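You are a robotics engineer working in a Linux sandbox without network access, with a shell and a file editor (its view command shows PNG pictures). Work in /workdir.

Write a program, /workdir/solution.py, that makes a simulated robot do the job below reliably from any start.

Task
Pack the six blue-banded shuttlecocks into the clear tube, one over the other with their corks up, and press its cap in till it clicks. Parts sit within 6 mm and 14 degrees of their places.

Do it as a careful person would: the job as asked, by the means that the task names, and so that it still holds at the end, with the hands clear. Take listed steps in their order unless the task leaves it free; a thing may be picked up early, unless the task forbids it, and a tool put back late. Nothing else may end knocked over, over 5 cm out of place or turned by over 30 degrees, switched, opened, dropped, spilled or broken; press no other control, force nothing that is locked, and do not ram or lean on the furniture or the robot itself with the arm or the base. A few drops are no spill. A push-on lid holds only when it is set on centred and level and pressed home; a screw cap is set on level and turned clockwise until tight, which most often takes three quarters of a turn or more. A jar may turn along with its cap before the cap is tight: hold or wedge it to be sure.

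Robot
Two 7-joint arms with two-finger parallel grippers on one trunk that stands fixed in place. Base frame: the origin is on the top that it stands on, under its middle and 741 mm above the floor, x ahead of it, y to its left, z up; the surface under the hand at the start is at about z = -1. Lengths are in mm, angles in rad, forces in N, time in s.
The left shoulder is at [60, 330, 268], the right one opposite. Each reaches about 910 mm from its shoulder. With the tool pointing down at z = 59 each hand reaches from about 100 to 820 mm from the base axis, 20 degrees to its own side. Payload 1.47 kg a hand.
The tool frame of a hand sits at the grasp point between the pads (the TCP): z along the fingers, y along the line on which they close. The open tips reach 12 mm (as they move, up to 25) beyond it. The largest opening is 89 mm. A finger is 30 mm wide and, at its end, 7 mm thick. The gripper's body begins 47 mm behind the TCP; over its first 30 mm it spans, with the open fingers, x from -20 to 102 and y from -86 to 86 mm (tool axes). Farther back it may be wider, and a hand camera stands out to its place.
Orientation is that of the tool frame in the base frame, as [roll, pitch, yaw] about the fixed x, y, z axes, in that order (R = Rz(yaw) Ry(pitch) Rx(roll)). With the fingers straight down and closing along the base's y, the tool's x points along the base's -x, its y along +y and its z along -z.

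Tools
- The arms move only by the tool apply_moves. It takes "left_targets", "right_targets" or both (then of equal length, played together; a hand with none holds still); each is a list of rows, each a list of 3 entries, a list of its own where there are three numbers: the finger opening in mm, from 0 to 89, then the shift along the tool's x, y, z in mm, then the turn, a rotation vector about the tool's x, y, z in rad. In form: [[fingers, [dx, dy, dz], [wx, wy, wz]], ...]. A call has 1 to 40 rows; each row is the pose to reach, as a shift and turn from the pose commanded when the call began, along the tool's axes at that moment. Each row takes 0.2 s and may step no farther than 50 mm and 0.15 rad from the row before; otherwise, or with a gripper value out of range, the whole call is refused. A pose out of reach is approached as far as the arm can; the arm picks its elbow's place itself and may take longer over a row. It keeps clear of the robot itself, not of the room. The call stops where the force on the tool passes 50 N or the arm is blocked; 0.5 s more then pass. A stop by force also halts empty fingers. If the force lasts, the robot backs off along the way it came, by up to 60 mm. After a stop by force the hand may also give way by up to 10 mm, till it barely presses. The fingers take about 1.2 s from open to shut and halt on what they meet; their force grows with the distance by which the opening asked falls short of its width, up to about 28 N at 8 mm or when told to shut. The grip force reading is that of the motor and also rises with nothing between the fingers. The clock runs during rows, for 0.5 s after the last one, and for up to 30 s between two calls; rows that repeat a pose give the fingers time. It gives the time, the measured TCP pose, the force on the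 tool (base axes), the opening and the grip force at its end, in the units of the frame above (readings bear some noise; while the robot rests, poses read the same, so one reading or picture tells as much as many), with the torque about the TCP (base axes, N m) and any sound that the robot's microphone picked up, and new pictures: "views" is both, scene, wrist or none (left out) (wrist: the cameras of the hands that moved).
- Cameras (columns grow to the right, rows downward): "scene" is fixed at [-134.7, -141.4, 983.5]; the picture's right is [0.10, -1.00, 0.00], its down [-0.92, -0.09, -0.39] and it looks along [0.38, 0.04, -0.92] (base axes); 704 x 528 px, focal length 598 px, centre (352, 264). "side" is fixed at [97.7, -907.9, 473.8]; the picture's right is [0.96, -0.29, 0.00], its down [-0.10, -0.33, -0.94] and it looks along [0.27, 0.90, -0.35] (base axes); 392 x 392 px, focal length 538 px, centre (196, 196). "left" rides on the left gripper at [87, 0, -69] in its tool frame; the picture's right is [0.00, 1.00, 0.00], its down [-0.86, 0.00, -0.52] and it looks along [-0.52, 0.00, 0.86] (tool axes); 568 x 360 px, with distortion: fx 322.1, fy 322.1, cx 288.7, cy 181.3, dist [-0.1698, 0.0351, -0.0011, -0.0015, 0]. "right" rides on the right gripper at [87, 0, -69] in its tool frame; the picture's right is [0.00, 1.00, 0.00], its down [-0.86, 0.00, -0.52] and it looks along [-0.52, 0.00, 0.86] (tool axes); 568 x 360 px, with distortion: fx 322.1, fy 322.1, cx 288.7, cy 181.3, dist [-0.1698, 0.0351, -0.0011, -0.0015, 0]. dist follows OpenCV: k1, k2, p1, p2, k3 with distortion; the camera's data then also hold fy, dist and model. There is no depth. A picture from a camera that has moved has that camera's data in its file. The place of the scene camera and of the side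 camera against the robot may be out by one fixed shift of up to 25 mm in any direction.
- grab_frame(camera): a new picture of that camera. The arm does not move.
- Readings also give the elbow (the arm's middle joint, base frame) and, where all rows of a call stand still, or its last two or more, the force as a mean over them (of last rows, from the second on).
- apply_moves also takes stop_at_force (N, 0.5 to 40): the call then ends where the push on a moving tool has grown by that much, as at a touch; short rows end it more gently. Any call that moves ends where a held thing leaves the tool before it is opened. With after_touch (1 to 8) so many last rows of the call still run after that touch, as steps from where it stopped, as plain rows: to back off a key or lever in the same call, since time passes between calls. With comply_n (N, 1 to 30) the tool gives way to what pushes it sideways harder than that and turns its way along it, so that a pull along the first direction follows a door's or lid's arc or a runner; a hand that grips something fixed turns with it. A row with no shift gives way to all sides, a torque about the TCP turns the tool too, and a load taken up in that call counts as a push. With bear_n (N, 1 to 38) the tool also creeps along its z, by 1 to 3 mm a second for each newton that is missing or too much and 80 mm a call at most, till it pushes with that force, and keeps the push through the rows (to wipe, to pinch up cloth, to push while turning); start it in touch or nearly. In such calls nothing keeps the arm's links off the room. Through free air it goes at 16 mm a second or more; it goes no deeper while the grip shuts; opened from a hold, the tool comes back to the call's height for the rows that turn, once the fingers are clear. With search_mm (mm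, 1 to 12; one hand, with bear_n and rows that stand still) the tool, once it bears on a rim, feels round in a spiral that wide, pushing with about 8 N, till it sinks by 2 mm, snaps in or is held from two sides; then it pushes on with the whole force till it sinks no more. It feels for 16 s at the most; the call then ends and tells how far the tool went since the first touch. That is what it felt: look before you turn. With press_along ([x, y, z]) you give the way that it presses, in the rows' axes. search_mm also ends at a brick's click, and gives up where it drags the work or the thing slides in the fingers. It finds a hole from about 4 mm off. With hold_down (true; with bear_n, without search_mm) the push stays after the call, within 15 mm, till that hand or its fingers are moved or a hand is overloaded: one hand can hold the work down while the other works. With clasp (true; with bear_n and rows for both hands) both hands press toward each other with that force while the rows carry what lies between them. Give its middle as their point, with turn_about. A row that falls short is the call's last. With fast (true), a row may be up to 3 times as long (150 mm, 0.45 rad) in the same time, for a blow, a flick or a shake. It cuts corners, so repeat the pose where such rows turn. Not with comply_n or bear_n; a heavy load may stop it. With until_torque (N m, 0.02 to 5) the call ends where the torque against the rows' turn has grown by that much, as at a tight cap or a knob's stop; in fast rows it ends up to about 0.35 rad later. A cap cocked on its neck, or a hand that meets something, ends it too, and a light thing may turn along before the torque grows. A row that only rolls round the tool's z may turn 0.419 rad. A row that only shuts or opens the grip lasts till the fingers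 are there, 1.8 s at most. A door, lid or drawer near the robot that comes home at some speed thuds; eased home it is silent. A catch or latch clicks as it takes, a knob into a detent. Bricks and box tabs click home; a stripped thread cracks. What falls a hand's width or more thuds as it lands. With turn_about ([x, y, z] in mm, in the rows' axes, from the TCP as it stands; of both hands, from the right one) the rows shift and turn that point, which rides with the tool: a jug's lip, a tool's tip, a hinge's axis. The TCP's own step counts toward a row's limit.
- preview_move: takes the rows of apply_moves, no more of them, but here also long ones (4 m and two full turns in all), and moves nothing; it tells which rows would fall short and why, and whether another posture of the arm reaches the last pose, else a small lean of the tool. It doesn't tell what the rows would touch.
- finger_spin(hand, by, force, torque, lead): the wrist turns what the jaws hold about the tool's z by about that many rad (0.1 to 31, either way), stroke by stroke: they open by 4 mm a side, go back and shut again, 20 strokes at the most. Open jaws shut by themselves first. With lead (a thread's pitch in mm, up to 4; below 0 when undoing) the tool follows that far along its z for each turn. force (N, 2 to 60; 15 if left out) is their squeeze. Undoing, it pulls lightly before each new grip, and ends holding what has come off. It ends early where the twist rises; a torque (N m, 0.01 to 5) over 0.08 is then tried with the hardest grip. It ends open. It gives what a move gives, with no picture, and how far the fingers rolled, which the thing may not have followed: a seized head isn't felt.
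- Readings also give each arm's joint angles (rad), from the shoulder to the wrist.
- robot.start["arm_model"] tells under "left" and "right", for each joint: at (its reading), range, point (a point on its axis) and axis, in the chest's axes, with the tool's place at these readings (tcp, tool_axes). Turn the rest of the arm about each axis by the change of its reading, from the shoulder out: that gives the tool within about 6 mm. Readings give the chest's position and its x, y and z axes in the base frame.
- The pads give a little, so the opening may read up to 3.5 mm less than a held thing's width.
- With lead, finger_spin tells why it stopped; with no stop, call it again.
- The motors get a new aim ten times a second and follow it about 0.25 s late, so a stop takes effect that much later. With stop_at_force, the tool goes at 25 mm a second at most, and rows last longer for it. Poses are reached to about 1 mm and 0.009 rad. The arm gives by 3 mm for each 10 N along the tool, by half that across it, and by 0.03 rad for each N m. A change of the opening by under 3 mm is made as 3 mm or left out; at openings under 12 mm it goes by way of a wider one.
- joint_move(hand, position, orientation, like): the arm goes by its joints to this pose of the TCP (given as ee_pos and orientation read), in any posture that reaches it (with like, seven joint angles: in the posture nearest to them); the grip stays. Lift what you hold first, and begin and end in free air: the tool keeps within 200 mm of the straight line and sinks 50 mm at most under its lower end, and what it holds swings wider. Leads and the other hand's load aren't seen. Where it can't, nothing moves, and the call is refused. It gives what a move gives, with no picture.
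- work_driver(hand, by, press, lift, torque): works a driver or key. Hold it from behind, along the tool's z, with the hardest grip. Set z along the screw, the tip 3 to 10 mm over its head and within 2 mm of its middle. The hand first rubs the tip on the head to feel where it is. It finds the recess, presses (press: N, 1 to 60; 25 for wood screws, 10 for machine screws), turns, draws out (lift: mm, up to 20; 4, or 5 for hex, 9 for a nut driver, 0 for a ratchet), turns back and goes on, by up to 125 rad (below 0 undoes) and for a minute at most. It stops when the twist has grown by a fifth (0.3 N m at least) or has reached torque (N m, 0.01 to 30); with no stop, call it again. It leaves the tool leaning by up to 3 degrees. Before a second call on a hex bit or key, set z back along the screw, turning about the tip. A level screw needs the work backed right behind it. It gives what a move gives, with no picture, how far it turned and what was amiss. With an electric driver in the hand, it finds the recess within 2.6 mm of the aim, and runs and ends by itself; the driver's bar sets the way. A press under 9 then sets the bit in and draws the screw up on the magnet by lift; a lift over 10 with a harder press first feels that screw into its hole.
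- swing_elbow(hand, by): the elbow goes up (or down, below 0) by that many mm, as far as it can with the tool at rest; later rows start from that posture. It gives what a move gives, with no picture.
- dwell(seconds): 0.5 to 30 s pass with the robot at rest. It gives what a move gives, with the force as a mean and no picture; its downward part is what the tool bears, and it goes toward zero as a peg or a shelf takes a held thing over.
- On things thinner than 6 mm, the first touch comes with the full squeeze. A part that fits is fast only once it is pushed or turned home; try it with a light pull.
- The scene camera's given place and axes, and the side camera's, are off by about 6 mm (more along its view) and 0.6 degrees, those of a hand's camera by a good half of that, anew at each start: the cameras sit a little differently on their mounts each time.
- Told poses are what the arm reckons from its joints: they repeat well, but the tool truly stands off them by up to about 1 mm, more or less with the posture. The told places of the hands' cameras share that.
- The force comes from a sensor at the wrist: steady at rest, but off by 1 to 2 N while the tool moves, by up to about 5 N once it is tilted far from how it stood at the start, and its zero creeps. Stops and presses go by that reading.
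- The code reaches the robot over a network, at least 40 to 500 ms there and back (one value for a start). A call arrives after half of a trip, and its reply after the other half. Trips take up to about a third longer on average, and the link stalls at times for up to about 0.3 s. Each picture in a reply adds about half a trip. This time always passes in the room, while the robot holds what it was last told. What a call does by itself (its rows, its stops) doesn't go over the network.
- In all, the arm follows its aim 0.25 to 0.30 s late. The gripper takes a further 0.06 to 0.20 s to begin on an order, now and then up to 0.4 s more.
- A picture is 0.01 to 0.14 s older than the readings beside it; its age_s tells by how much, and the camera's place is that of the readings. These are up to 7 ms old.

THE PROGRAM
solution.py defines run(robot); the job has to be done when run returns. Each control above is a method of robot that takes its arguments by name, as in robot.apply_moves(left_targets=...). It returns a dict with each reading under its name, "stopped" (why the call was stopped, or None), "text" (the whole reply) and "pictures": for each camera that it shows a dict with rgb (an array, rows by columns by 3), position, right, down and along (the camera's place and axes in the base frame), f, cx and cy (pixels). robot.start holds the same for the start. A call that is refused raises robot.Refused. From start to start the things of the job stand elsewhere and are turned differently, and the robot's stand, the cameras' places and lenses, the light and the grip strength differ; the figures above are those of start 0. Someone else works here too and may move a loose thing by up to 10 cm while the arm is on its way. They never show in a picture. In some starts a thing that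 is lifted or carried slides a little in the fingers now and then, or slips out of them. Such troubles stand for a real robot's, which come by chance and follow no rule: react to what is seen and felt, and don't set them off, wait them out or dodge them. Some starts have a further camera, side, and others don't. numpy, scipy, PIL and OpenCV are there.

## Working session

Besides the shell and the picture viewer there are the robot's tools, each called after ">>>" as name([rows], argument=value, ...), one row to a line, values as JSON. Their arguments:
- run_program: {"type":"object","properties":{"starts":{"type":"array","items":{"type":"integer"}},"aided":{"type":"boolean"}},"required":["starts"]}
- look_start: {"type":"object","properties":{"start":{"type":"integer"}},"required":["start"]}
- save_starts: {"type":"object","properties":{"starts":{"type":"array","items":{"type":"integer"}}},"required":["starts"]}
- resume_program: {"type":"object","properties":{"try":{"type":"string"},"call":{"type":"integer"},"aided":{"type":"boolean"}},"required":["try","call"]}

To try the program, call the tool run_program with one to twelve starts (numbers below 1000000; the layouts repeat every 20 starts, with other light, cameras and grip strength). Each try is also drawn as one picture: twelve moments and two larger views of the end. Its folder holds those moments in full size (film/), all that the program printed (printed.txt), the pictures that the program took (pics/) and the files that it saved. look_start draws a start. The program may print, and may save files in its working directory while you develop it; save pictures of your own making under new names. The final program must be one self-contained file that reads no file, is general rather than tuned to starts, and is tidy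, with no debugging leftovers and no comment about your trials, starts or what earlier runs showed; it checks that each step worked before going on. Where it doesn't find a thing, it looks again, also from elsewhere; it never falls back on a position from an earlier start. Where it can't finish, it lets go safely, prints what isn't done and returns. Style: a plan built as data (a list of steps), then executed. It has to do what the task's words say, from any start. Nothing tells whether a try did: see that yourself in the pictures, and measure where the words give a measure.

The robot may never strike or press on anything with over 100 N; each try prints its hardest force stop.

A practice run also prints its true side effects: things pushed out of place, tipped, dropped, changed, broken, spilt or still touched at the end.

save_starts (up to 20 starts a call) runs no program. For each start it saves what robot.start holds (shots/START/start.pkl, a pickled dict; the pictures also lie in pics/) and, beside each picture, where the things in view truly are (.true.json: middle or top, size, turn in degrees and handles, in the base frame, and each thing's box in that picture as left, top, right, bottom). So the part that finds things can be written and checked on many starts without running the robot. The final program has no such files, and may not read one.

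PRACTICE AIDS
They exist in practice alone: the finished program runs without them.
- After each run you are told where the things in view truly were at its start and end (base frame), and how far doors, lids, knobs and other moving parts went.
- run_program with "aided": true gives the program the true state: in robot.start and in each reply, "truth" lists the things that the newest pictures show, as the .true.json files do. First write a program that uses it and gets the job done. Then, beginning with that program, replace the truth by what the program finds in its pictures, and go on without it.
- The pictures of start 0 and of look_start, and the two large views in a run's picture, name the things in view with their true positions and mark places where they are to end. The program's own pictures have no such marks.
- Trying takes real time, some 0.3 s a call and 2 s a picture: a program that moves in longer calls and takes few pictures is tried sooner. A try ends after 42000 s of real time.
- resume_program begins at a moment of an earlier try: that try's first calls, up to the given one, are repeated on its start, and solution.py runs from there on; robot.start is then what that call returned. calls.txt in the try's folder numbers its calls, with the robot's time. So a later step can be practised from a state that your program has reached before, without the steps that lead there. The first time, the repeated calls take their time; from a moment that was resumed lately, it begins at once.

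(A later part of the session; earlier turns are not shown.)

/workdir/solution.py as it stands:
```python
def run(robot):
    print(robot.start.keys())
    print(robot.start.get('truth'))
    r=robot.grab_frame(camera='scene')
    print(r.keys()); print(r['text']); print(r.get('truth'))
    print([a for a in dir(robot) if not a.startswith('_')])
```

View /workdir/tmp/side.png

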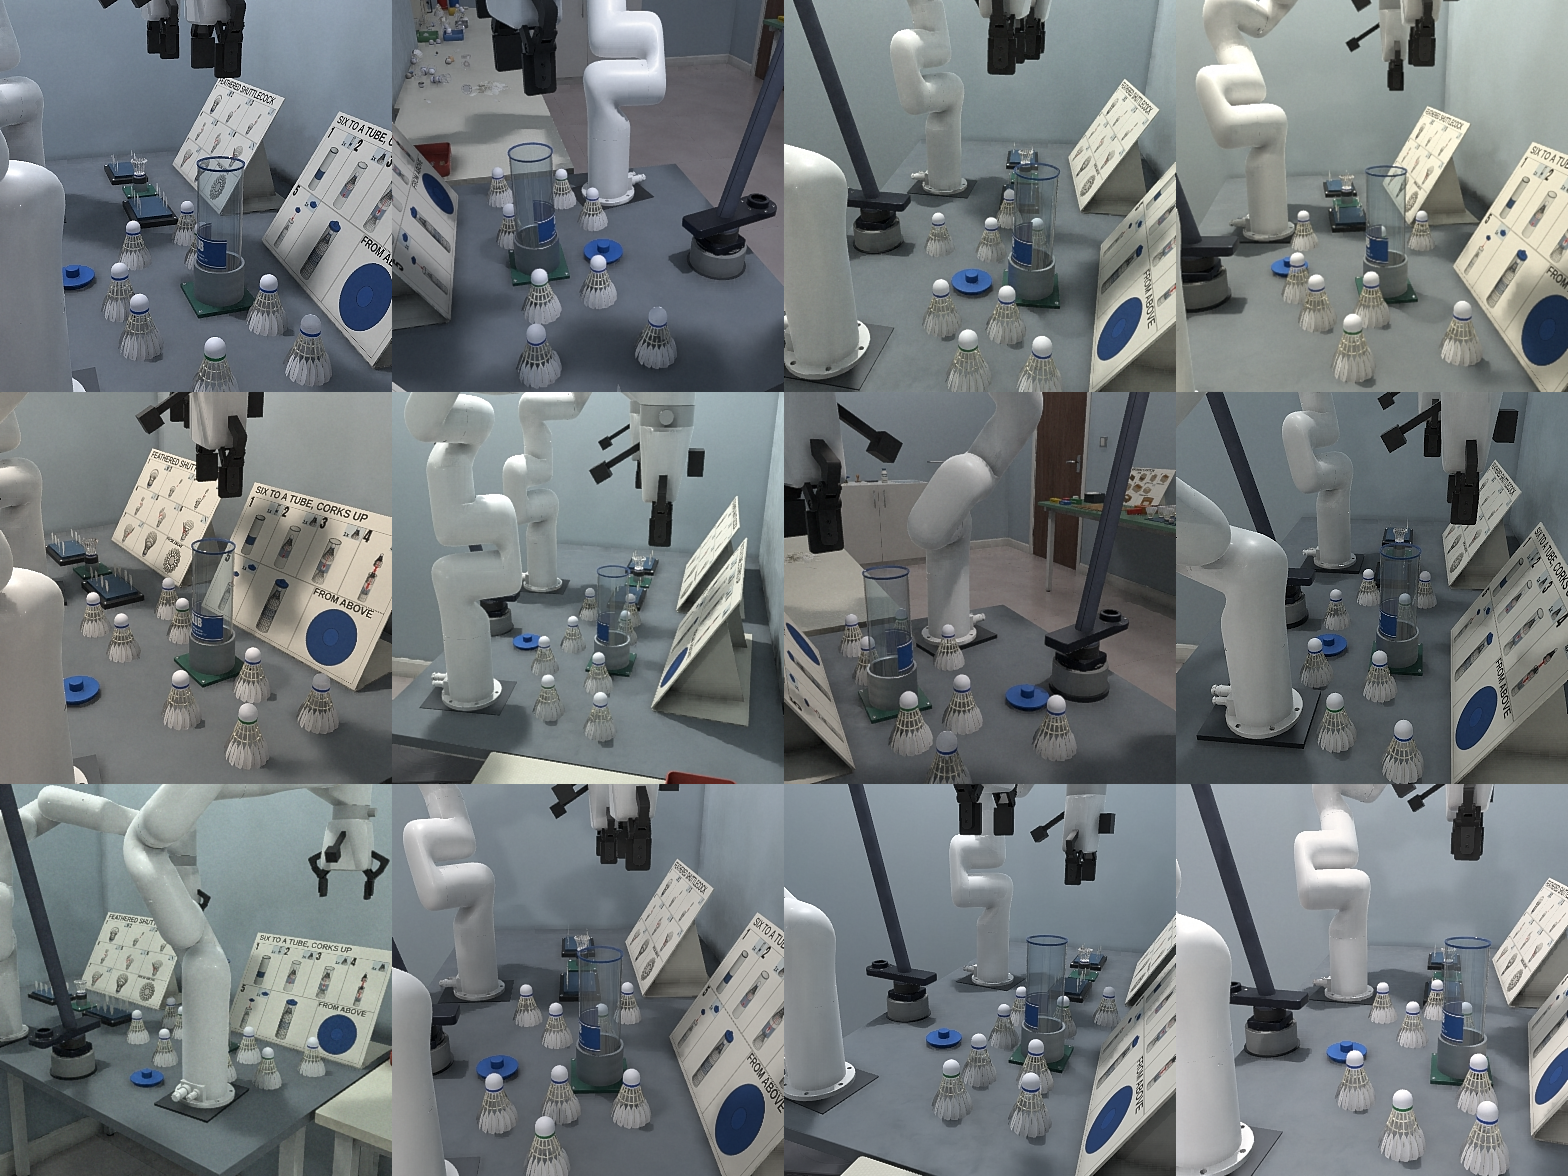

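View /workdir/tmp/a.png

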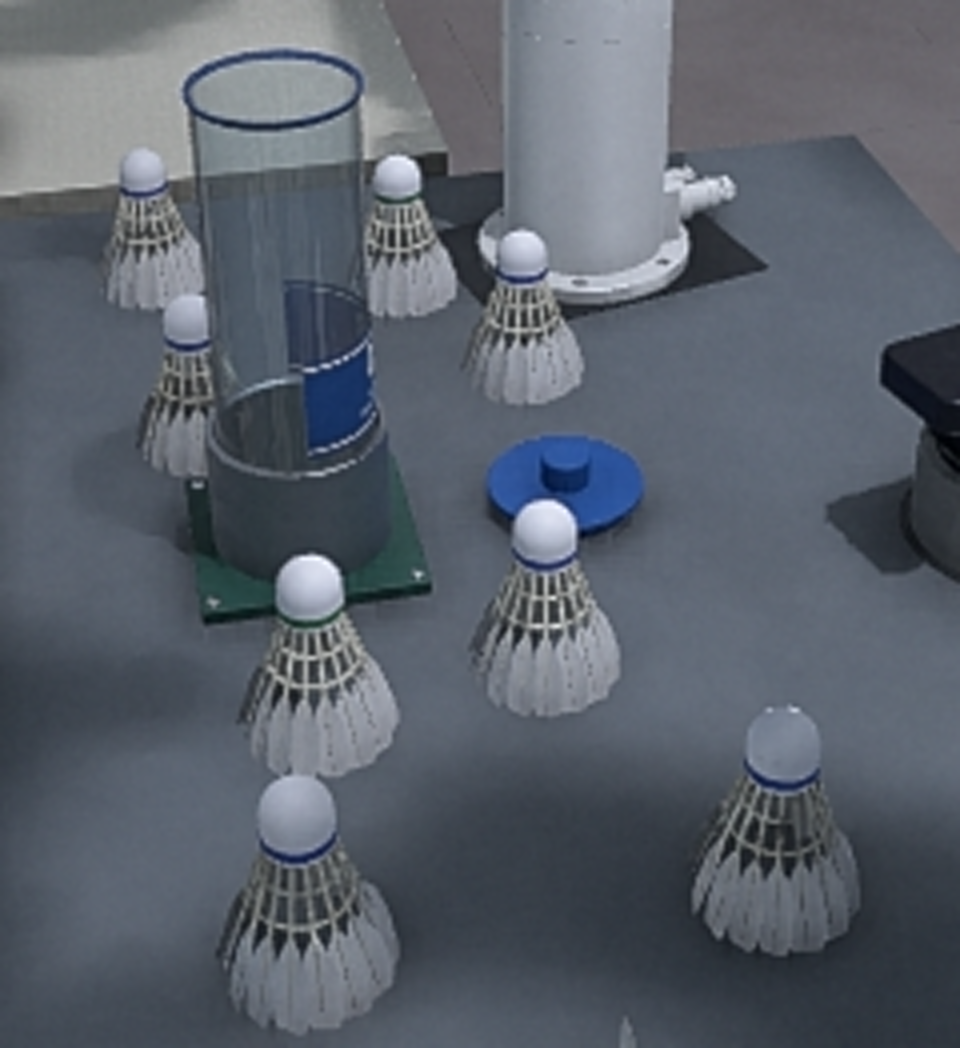

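>>> run_program(starts=[0], aided=true)

```text
start 0: the program ran to its end; ended at 0 s after 1 calls; force stops 0; side effects: none; picture: runs/003_start0/film.png
truly, at the start (base frame, mm): 
truly, at the end (base frame, mm): 
dict_keys(['stopped', 'text', 'time', 'left_ee_pos', 'left_orientation', 'left_contact_force', 'left_ft_torque', 'left_gripper_width', 'left_grasp_force', 'left_joint angles', 'left_elbow', 'right_ee_pos', 'right_orientation', 'right_contact_force', 'right_ft_torque', 'right_gripper_width', 'right_grasp_force', 'right_joint angles', 'right_elbow', 'chest position', 'chest axes', 'truth', 'pictures', 'arm_model'])
[]
dict_keys(['stopped', 'text', 'taken', 'truth', 'pictures'])
taken
[]
['Refused', 'start']
```

```bash
cd /workdir && mkdir -p dev && cat > dev/lib.py <<'E'
import pickle,numpy as np,cv2,json,glob,os
def load(i): return pickle.load(open(f'/workdir/shots/{i}/start.pkl','rb'))
def loadpic(path):
    p=json.load(open(path.replace('.png','.json')))
    for k in ('position','right','down','along','dist'):
        if k in p: p[k]=np.array(p[k],float)
    p['rgb']=cv2.imread(path)[...,::-1].copy()
    return p
def axes(p): return np.array([p['right'],p['down'],p['along']],float)
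def Kd(p):
    return np.array([[p['f'],0,p['cx']],[0,p.get('fy',p['f']),p['cy']],[0,0,1.]]),np.array(p.get('dist',np.zeros(5)),float)
def proj(p,X):
    X=np.asarray(X,float); c=(X-p['position'])@axes(p).T
    x=c[...,0]/c[...,2];y=c[...,1]/c[...,2]
    K,d=Kd(p);r2=x*x+y*y
    s=1+d[0]*r2+d[1]*r2*r2+d[4]*r2**3
    xd=x*s+2*d[2]*x*y+d[3]*(r2+2*x*x);yd=y*s+d[2]*(r2+2*y*y)+2*d[3]*x*y
    return np.stack([K[0,0]*xd+K[0,2],K[1,1]*yd+K[1,2]],-1)
def ray(p,uv):
    K,d=Kd(p);uv=np.asarray(uv,float)
    n=cv2.undistortPointsIter(uv.reshape(-1,1,2),K,d,None,None,(3,50,1e-9)).reshape(-1,2)
    v=np.c_[n,np.ones(len(n))]@axes(p)
    v/=np.linalg.norm(v,axis=1,keepdims=True)
    return v.reshape(uv.shape[:-1]+(3,))
def onz(p,uv,z):
    v=ray(p,uv);return p['position']+v*((z-p['position'][2])/v[...,2:3])
def tri(obs):
    A=np.zeros((3,3));b=np.zeros(3)
    for p,uv in obs:
        v=ray(p,uv);M=np.eye(3)-np.outer(v,v);A+=M;b+=M@p['position']
    X=np.linalg.solve(A,b)
    return X,[np.round(proj(p,X)-uv,1) for p,uv in obs]
def save(name,rgb,s=1):
    if s!=1: rgb=cv2.resize(rgb,None,fx=s,fy=s,interpolation=cv2.INTER_CUBIC)
    cv2.imwrite('/workdir/tmp/'+name,np.ascontiguousarray(rgb[...,::-1]) if rgb.ndim==3 else rgb)
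def grid(ims,n):
    h=max(a.shape[0] for a in ims);w=max(a.shape[1] for a in ims)
    rows=(len(ims)+n-1)//n
    m=np.zeros((rows*h,n*w,3),np.uint8)
    for i,a in enumerate(ims):
        if a.ndim==2:a=np.dstack([a]*3)
        m[i//n*h:i//n*h+a.shape[0],i%n*w:i%n*w+a.shape[1]]=a
    return m
E
cd dev && python3 -c "
from lib import *
print(cv2.__version__)
import scipy;print(scipy.__version__,np.__version__)
P=load(0)['pictures']
s,r,l,d=P['scene'],P['right'],P['left'],P['side']
print('rim',tri([(s,(397,153)),(r,(398,169)),(l,(81,173)),(d,(220,163))]))
print('rim',tri([(r,(398,169)),(l,(81,173))]))
X,_=tri([(r,(398,169)),(l,(81,173))])
print(onz(r,[(355,170),(442,166)],X[2]))
print('cork',tri([(s,(254,187)),(r,(521,125)),(l,(329,124))]))
print('cork',tri([(s,(318,196)),(r,(450,118)),(l,(241,120))]))
print('cork',tri([(s,(286,257)),(r,(499,28)),(l,(271,20))]))
print('cap',tri([(s,(303,337)),(d,(72,267))]))
print(onz(s,[(280,339),(326,339)],10))
ims=[]
for i in range(12):
    ims.append(load(i)['pictures']['right']['rgb'])
save('a.png',grid(ims,3))
"
```

```text
4.12.0
1.16.1 2.3.5
rim (array([ 362.68629499, -145.78619978,  229.15160558]), [array([-10. ,  -0.6]), array([-14.5,  -0.5]), array([-6.3,  4.4]), array([-2.2,  0.2])])
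rim (array([ 358.30886334, -135.04147105,  233.49487692]), [array([-0. , -2.6]), array([0.1, 2.5])])
[[ 361.73303319 -171.26845122  233.49487692]
 [ 357.8290959   -95.72915316  233.49487692]]
cork (array([368.93428841,  86.30531042,  88.80285169]), [array([-6. , -3.1]), array([-2.1, -2.1]), array([-6.6, -1. ])])
cork (array([367.03139589, -21.46596604,  78.78310408]), [array([-7.5, -3. ]), array([-5.1, -2. ]), array([-6. , -0.9])])
cork (array([249.86446732,  18.73330005,  78.27445399]), [array([-8.3, -4. ]), array([-6.1, -2.8]), array([-7.1, -1.6])])
cap (array([129.48197289, -34.68559782,  25.34570688]), [array([ 0. , -1.9]), array([-1.7,  0.7])])
[[123.36940684   4.53849223  10.        ]
 [130.72345588 -72.1933779   10.        ]]
```

View /workdir/tmp/a.png

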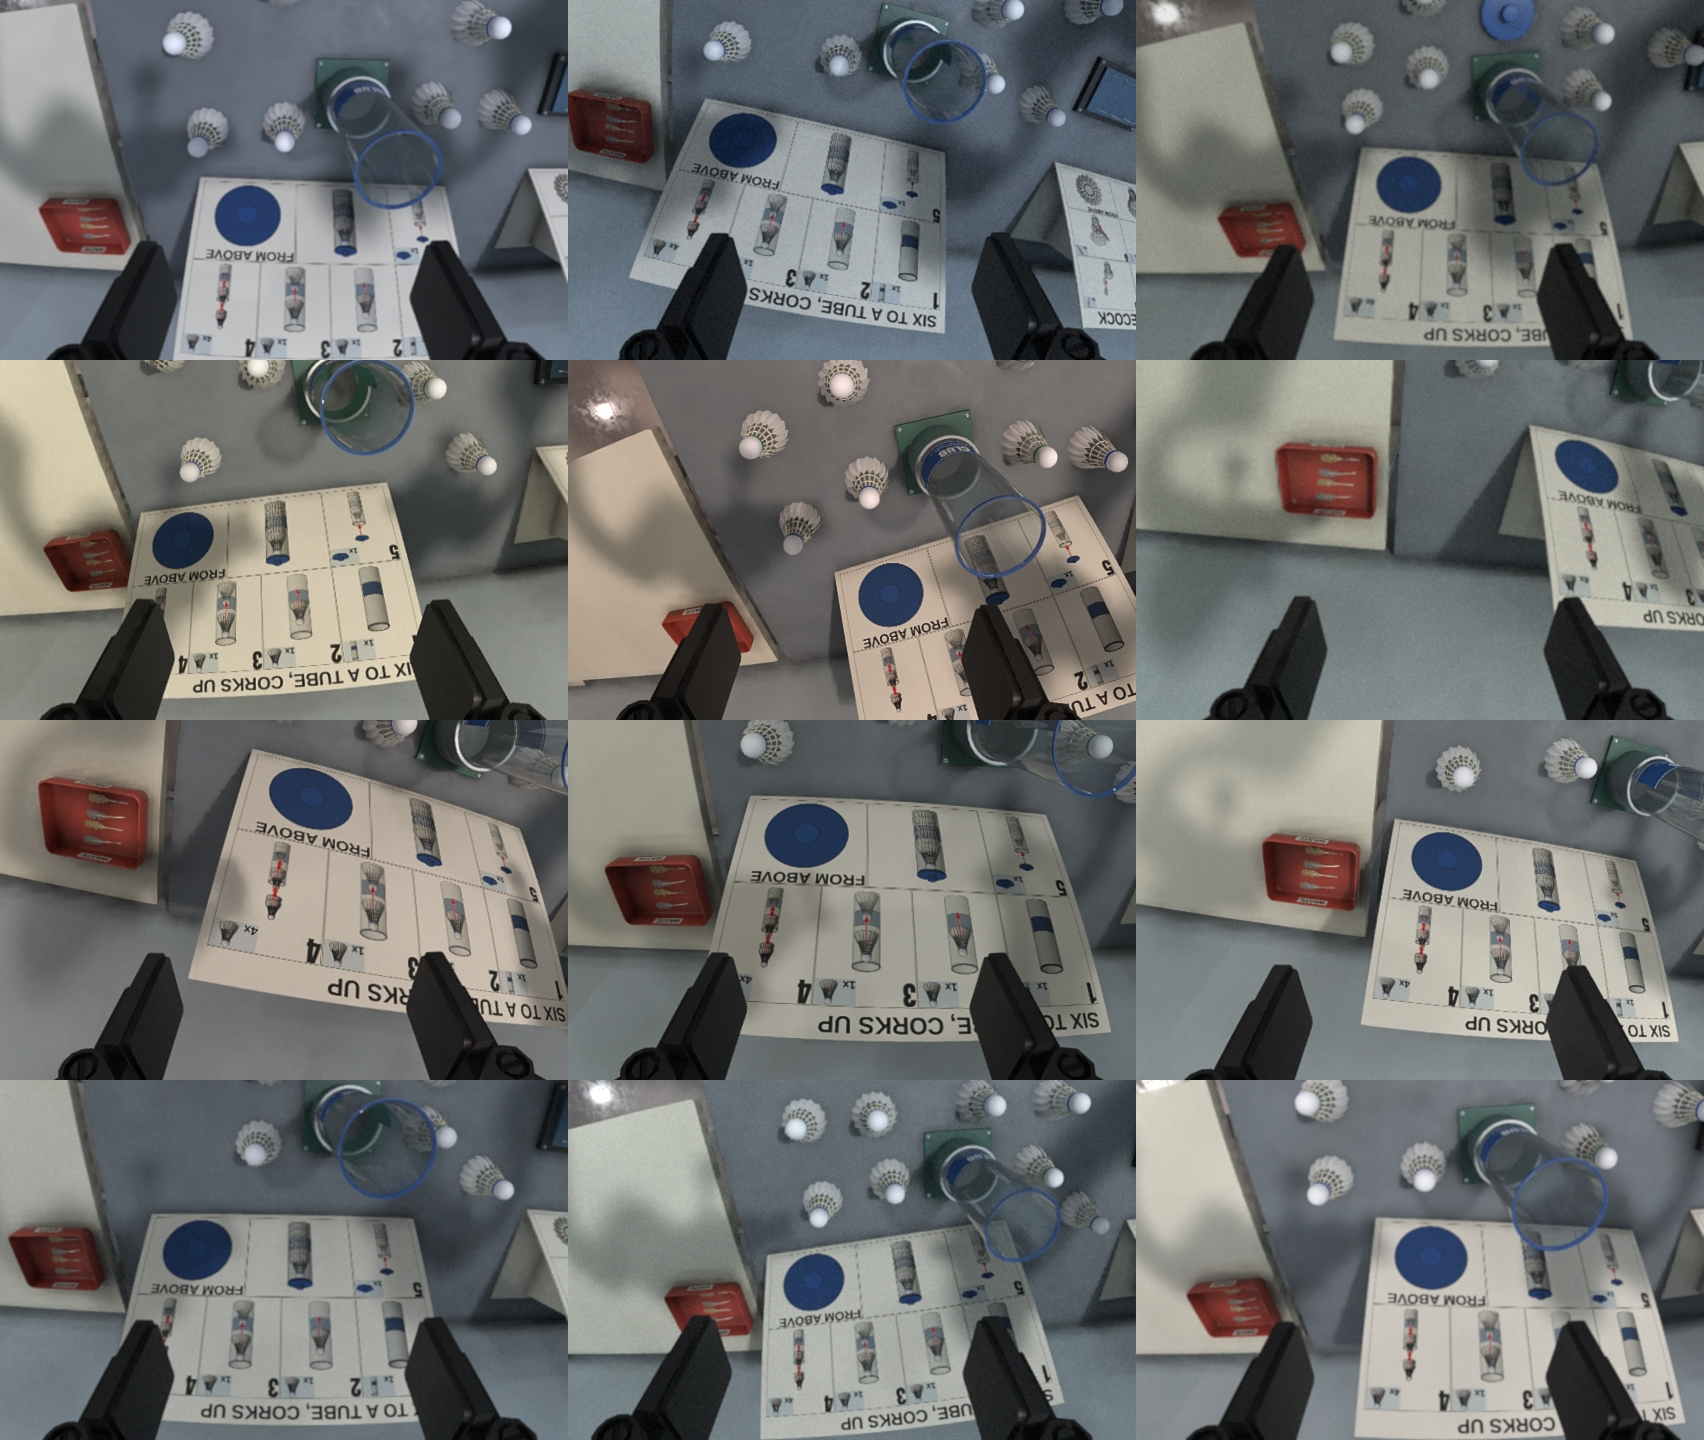

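```bash
cd /workdir && cat > dev/base.py <<'E'
import numpy as np, cv2, pickle, time
from scipy.spatial.transform import Rotation as Rot
def down(yaw=0.0,tilt=0.0):
    return Rot.from_euler('z',yaw).as_matrix()@np.diag([-1.,1,-1])@Rot.from_euler('y',tilt).as_matrix()
class Bot:
    def __init__(s,robot):
        s.r=robot;s.st=dict(robot.start);s.grip={h:s.st[h+'_gripper_width'] for h in('left','right')};s.log=[]
    def pose(s,h): return np.array(s.st[h+'_ee_pos'],float),Rot.from_euler('xyz',s.st[h+'_orientation']).as_matrix()
    def up(s,r,tag=''):
        s.st.update(r);s.log.append((tag,dict(s.st)))
        return r
    def show(s,h,tag=''):
        d=s.st
        print(tag,d['time'],d[h+'_ee_pos'],d[h+'_orientation'],'F',d[h+'_contact_force'],'T',d[h+'_ft_torque'],'w',d[h+'_gripper_width'],d[h+'_grasp_force'],'q',d[h+'_joint angles'],d['stopped'],[l for l in d['text'].split('\n') if not l.startswith(('left_','right_','chest','time'))])
    def go(s,h,p,R=None,g=None,step=40,turn=.14,hold=0,views='none',tag='',**k):
        p0,R0=s.pose(h);R=R0 if R is None else R
        p=p0 if p is None else np.array(p,float)
        if g is not None:s.grip[h]=g
        d=R0.T@(p-p0);w=Rot.from_matrix(R0.T@R).as_rotvec()
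        n=int(max(1,np.ceil(np.linalg.norm(d)/step),np.ceil(np.linalg.norm(w)/turn)))
        rows=[[float(s.grip[h]),(d*i/n).tolist(),(w*i/n).tolist()] for i in range(1,n+1)]
        rows+=[rows[-1]]*hold
        r=s.up(s.r.apply_moves(**{h+'_targets':rows},views=views,**k),tag)
        s.show(h,tag+' ->'+str(np.round(p,1)));return r
    def grab(s,c,tag=''):
        r=s.r.grab_frame(camera=c);s.log.append((tag,{**s.st,**r}));return r['pictures'][c]
    def dump(s): pickle.dump(s.log,open('log.pkl','wb'))
E
cat > dev/e1.py <<'E'
def run(robot):
    b=Bot(robot)
    b.go('left',[300,400,400],down())
    r=b.go('right',[220,-140,400],down(0,.3),views='wrist',tag='s0')
    print(r['text']);print(r.keys())
    for yaw in(0,-1.57,0,1.57):
        b.go('right',[358,-135,330],down(yaw),views='wrist',tag='rim')
        b.grab('side');b.grab('scene')
    b.go('right',[358,-135,280],down(1.57),views='wrist',tag='rim')
    b.go('right',[358,-135,280],down(0),views='wrist',tag='rim')
    b.go('right',None,g=26,views='wrist',tag='g26');b.grab('side')
    b.go('right',[358,-135,280],down(-1.57),views='wrist',tag='rim');b.grab('side')
    b.go('right',None,g=0,views='wrist',tag='g0');b.grab('side')
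    b.go('right',[358,-135,330],down(0),g=50,views='wrist',tag='rim')
    b.go('right',[250,25,330],down(0),views='wrist',tag='sh')
    b.go('right',[250,25,180],down(0),views='wrist',tag='sh')
    b.go('right',[250,25,135],down(0),views='wrist',tag='sh')
    b.go('right',[250,25,135],down(-1.57),views='wrist',tag='sh')
    b.go('right',[250,25,330],down(0),views='wrist',tag='sh')
    p,R=b.pose('right')
    for t in([200,-330,80],[170,-330,80],[130,-30,15],[100,-30,15],[430,230,80]):
        d=R.T@(np.array(t)-p)
        r=robot.preview_move(right_targets=[[50,[d[0],d[1],0],[0,0,0]],[50,d.tolist(),[0,0,0]]])
        print(t,{k:v for k,v in r.items()})
    b.dump()
E
cat dev/base.py dev/e1.py > solution.py
```

```text
(no output)
```

>>> run_program(starts=[0], aided=true)

```text
start 0: the program ran to its end; ended at 41 s after 33 calls; force stops 0; side effects: none; picture: runs/004_start0/film.png
truly, at the start (base frame, mm): 
truly, at the end (base frame, mm): 
 None ["right joints allow a turn about the tool's z of: [4.887, -1.92]"]
[200, -330, 80] {'stopped': None, 'text': "right hand would fall short: row 2 (row 2: the arm would meet the robot's body; short by 177.0 mm and 0.0 rad; no clear posture reaches the last pose from here; it does with the tool turned by [-0.367, 0.367, 0.0] rad about the base axes)", 'right hand would fall short': "row 2 (row 2: the arm would meet the robot's body; short by 177.0 mm and 0.0 rad; no clear posture reaches the last pose from here; it does with the tool turned by [-0.367, 0.367, 0.0] rad about the base axes)", 'truth': [], 'pictures': {}}
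[170, -330, 80] {'stopped': None, 'text': "right hand would fall short: row 2 (row 2: the arm would meet the robot's body; short by 180.0 mm and 0.0 rad; no clear posture reaches the last pose from here)", 'right hand would fall short': "row 2 (row 2: the arm would meet the robot's body; short by 180.0 mm and 0.0 rad; no clear posture reaches the last pose from here)", 'truth': [], 'pictures': {}}
[130, -30, 15] {'stopped': None, 'text': "right hand would fall short: row 2 (row 2: the arm would meet the robot's body; short by 4.0 mm and 0.0 rad; no clear posture reaches the last pose from here; it does with the tool turned by [-0.192, 0.192, 0.0] rad about the base axes)", 'right hand would fall short': "row 2 (row 2: the arm would meet the robot's body; short by 4.0 mm and 0.0 rad; no clear posture reaches the last pose from here; it does with the tool turned by [-0.192, 0.192, 0.0] rad about the base axes)", 'truth': [], 'pictures': {}}
[100, -30, 15] {'stopped': None, 'text': "right hand would fall short: row 2 (row 2: the arm would meet the robot's body; short by 34.0 mm and 0.0 rad; no clear posture reaches the last pose from here; it does with the tool turned by [0.0, 0.262, 0.0] rad about the base axes)", 'right hand would fall short': "row 2 (row 2: the arm would meet the robot's body; short by 34.0 mm and 0.0 rad; no clear posture reaches the last pose from here; it does with the tool turned by [0.0, 0.262, 0.0] rad about the base axes)", 'truth': [], 'pictures': {}}
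[430, 230, 80] {'stopped': None, 'text': 'right hand would fall short: row 1 (row 1: the arm is stretched; short by 24.0 mm and 0.0 rad; another posture of the arm reaches the last pose)', 'right hand would fall short': 'row 1 (row 1: the arm is stretched; short by 24.0 mm and 0.0 rad; another posture of the arm reaches the last pose)', 'truth': [], 'pictures': {}}
```

```bash
cd /workdir; ls runs/004_start0 runs/004_start0/pics; cut -c1-330 runs/004_start0/printed.txt | head -45; cd dev; python3 -c "
from lib import *
L=pickle.load(open('../runs/004_start0/log.pkl','rb'))
ims=[d['pictures']['right']['rgb'] for t,d in L if 'right' in d['pictures']]
save('a.png',grid(ims,3))
ims=[d['pictures']['side']['rgb'] for t,d in L if 'side' in d['pictures']]
save('b.png',grid(ims,4))
"
```

```text
runs/004_start0:
calls.txt
film
film.png
log.pkl
pics
printed.txt
solution.py

runs/004_start0/pics:
000_left.json
000_left.png
000_right.json
000_right.png
000_scene.json
000_scene.png
000_side.json
000_side.png
002_right.json
002_right.png
003_right.json
003_right.png
005_side.json
005_side.png
006_scene.json
006_scene.png
007_right.json
007_right.png
008_side.json
008_side.png
009_scene.json
009_scene.png
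010_right.json
010_right.png
011_side.json
011_side.png
012_scene.json
012_scene.png
013_right.json
013_right.png
014_side.json
014_side.png
015_scene.json
015_scene.png
016_right.json
016_right.png
017_right.json
017_right.png
018_right.json
018_right.png
020_side.json
020_side.png
021_right.json
021_right.png
022_side.json
022_side.png
023_right.json
023_right.png
024_side.json
024_side.png
025_right.json
025_right.png
027_right.json
027_right.png
028_right.json
028_right.png
029_right.json
029_right.png
030_right.json
030_right.png
032_right.json
032_right.png
 ->[300. 400. 400.] 3.2 [300.2, 399.6, 399.9] [-3.141, 0.0, 3.14] F [-0.1, 0.0, 0.0] T [0.0, -0.01, 0.0] w 88.8 0.0 q [0.747, -0.927, -0.492, 2.122, -0.407, 1.861, -2.831] None ["left joints allow a turn about the tool's z of: [1.396, -6.283]"]
s0 ->[ 220. -140.  400.] 4.6 [219.9, -139.9, 400.4] [-3.14, -0.298, 3.141] F [0.2, -0.2, -0.2] T [0.01, 0.04, 0.0] w 88.8 0.1 q [1.122, -0.586, -0.29, 2.037, 0.075, 1.861, -2.232] None ["right joints allow a turn about the tool's z of: [6.283, -2.269]"]
time: 4.6
left_ee_pos: [300.1, 399.6, 399.8]
left_orientation: [-3.141, 0.0, 3.14]
left_contact_force: [0.1, 0.0, 0.1]
left_ft_torque: [0.01, 0.01, 0.0]
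left_gripper_width: 88.8
left_grasp_force: 0.1
left_joint angles: [0.745, -0.927, -0.492, 2.124, -0.407, 1.861, -2.831]
left_elbow: [-75.2, 488.1, 480.9]
right_ee_pos: [219.9, -139.9, 400.4]
right_orientation: [-3.14, -0.298, 3.141]
right_contact_force: [0.2, -0.2, -0.2]
right_ft_torque: [0.01, 0.04, 0.0]
right_gripper_width: 88.8
right_grasp_force: 0.1
right_joint angles: [1.122, -0.586, -0.29, 2.037, 0.075, 1.861, -2.232]
right_elbow: [21.1, -445.0, 539.9]
right joints allow a turn about the tool's z of: [6.283, -2.269]
chest position: [0.2, -0.0, 268.0]
chest axes: [[1.0, 0.0, 0.0], [0.0, 1.0, 0.0], [0.0, 0.0, 1.0]]
dict_keys(['stopped', 'text', 'time', 'left_ee_pos', 'left_orientation', 'left_contact_force', 'left_ft_torque', 'left_gripper_width', 'left_grasp_force', 'left_joint angles', 'left_elbow', 'right_ee_pos', 'right_orientation', 'right_contact_force', 'right_ft_torque', 'right_gripper_width', 'right_grasp_force', 'right_joint angl
rim ->[ 358. -135.  330.] 6.0 [357.7, -135.3, 329.0] [3.14, -0.009, 3.142] F [-0.1, -0.2, -0.1] T [0.02, -0.04, 0.0] w 88.8 0.0 q [1.065, -0.452, -0.386, 2.149, -0.159, 1.424, -2.403] None ["right joints allow a turn about the tool's z of: [6.283, -1.745]"]
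rim ->[ 358. -135.  330.] 9.2 [358.0, -134.4, 330.2] [3.138, 0.002, 1.571] F [0.3, 0.1, -0.2] T [-0.02, 0.04, 0.01] w 88.8 0.0 q [0.778, -0.424, -0.155, 2.154, -0.068, 1.405, -0.923] None ["right joints allow a turn about the tool's z of: [5.236, -3.316]"]
rim ->[ 358. -135.  330.] 12.6 [358.8, -135.3, 330.7] [3.135, 0.004, -3.141] F [0.1, 0.2, 0.0] T [-0.03, 0.01, 0.0] w 88.8 0.0 q [1.073, -0.463, -0.391, 2.154, -0.169, 1.415, -2.396] None ["right joints allow a turn about the tool's z of: [6.283, -1.745]"]
rim ->[ 358. -135.  330.] 16.6 [357.6, -134.8, 329.9] [3.14, -0.007, -1.576] F [0.1, -0.1, -0.1] T [0.02, 0.01, 0.0] w 88.8 0.0 q [2.543, -1.461, -0.757, 2.016, -1.028, 2.227, -3.056] None ["right joints allow a turn about the tool's z of: [6.283, -0.175]"]
rim ->[ 358. -135.  280.] 18.6 [357.7, -134.3, 280.1] [-3.141, 0.002, -1.567] F [0.0, -0.1, 0.0] T [0.02, 0.0, 0.01] w 88.8 0.0 q [2.498, -1.58, -0.819, 2.154, -1.103, 2.183, -3.058] None ["right joints allow a turn about the tool's z of: [6.283, -0.175]"]
rim ->[ 358. -135.  280.] 21.6 [358.3, -134.9, 280.0] [-3.138, 0.0, 3.14] F [0.0, 0.0, 0.2] T [0.0, -0.01, 0.01] w 88.8 0.0 q [2.288, -1.337, -0.922, 2.182, -0.974, 1.932, -1.623] None ["right joints allow a turn about the tool's z of: [5.411, -1.745]"]
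g26 ->[ 358.3 -134.9  280. ] 23.4 [358.4, -135.1, 280.0] [3.14, 0.0, 3.141] F [0.0, -0.1, 0.1] T [0.01, 0.0, 0.0] w 26.4 0.1 q [2.285, -1.34, -0.92, 2.185, -0.974, 1.929, -1.627] None ["right joints allow a turn about the tool's z of: [5.411, -1.745]"]
rim ->[ 358. -135.  280.] 26.5 [358.0, -134.7, 279.8] [3.138, 0.004, 1.573] F [-0.1, -0.2, 0.1] T [0.03, -0.02, 0.01] w 26.4 0.0 q [2.046, -1.044, -0.958, 2.224, -0.792, 1.662, -0.239] None ["right joints allow a turn about the tool's z of: [3.84, -3.316]"]
g0 ->[ 358.  -134.7  279.8] 27.8 [358.0, -134.9, 280.2] [-3.136, 0.003, 1.574] F [0.1, -0.1, 0.0] T [0.01, 0.01, 0.0] w 0.0 20.7 q [2.047, -1.042, -0.962, 2.217, -0.787, 1.665, -0.244] None ["right joints allow a turn about the tool's z of: [3.84, -3.316]"]
rim ->[ 358. -135.  330.] 30.9 [357.7, -135.7, 330.4] [3.138, 0.005, -3.14] F [-0.2, 0.0, 0.2] T [0.0, -0.03, 0.0] w 50.0 0.1 q [2.339, -1.278, -0.841, 2.053, -0.916, 2.014, -1.627] None ["right joints allow a turn about the tool's z of: [5.411, -1.745]"]
sh ->[250.  25. 330.] 32.5 [249.8, 25.8, 329.1] [-3.14, 0.005, 3.14] F [-0.3, 0.0, -0.4] T [0.01, -0.05, 0.0] w 50.0 0.1 q [2.759, -0.995, -1.014, 1.943, -0.822, 1.791, -1.325] None ["right joints allow a turn about the tool's z of: [4.887, -1.92]"]
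sh ->[250.  25. 180.] 33.9 [249.9, 24.4, 179.5] [-3.14, -0.005, 3.14] F [-0.3, 0.0, -0.1] T [0.0, -0.05, 0.01] w 50.0 0.1 q [2.704, -1.145, -1.255, 2.267, -1.044, 1.522, -1.257] None ["right joints allow a turn about the tool's z of: [4.887, -1.92]"]
sh ->[250.  25. 135.] 35.0 [249.9, 25.2, 135.0] [3.141, -0.005, 3.141] F [0.2, -0.1, 0.1] T [0.0, 0.03, 0.0] w 50.0 0.2 q [2.712, -1.171, -1.36, 2.321, -1.134, 1.445, -1.236] None ["right joints allow a turn about the tool's z of: [4.887, -1.92]"]
sh ->[250.  25. 135.] 38.0 [250.7, 24.9, 136.4] [3.136, 0.0, 1.569] F [-0.2, 0.0, 0.1] T [0.0, -0.04, 0.0] w 50.0 0.0 q [2.644, -0.906, -1.396, 2.347, -0.97, 1.232, 0.234] None ["right joints allow a turn about the tool's z of: [3.316, -3.491]"]
sh ->[250.  25. 330.] 41.0 [249.6, 24.8, 329.9] [3.136, 0.0, -3.138] F [0.0, 0.0, 0.2] T [0.0, 0.0, 0.0] w 50.0 0.0 q [2.81, -1.077, -0.99, 1.939, -0.874, 1.848, -1.283] None ["right joints allow a turn about the tool's z of: [4.887, -1.92]"]
[200, -330, 80] {'stopped': None, 'text': "right hand would fall short: row 2 (row 2: the arm would meet the robot's body; short by 177.0 mm and 0.0 rad; no clear posture reaches the last pose from here; it does with the tool turned by [-0.367, 0.367, 0.0] rad about the base axes)", 'right hand would fall short': "row 2 (row 2: 
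[170, -330, 80] {'stopped': None, 'text': "right hand would fall short: row 2 (row 2: the arm would meet the robot's body; short by 180.0 mm and 0.0 rad; no clear posture reaches the last pose from here)", 'right hand would fall short': "row 2 (row 2: the arm would meet the robot's body; short by 180.0 mm and 0.0 rad; no clear p
[130, -30, 15] {'stopped': None, 'text': "right hand would fall short: row 2 (row 2: the arm would meet the robot's body; short by 4.0 mm and 0.0 rad; no clear posture reaches the last pose from here; it does with the tool turned by [-0.192, 0.192, 0.0] rad about the base axes)", 'right hand would fall short': "row 2 (row 2: the
[100, -30, 15] {'stopped': None, 'text': "right hand would fall short: row 2 (row 2: the arm would meet the robot's body; short by 34.0 mm and 0.0 rad; no clear posture reaches the last pose from here; it does with the tool turned by [0.0, 0.262, 0.0] rad about the base axes)", 'right hand would fall short': "row 2 (row 2: the a
[430, 230, 80] {'stopped': None, 'text': 'right hand would fall short: row 1 (row 1: the arm is stretched; short by 24.0 mm and 0.0 rad; another posture of the arm reaches the last pose)', 'right hand would fall short': 'row 1 (row 1: the arm is stretched; short by 24.0 mm and 0.0 rad; another posture of the arm reaches the last
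```

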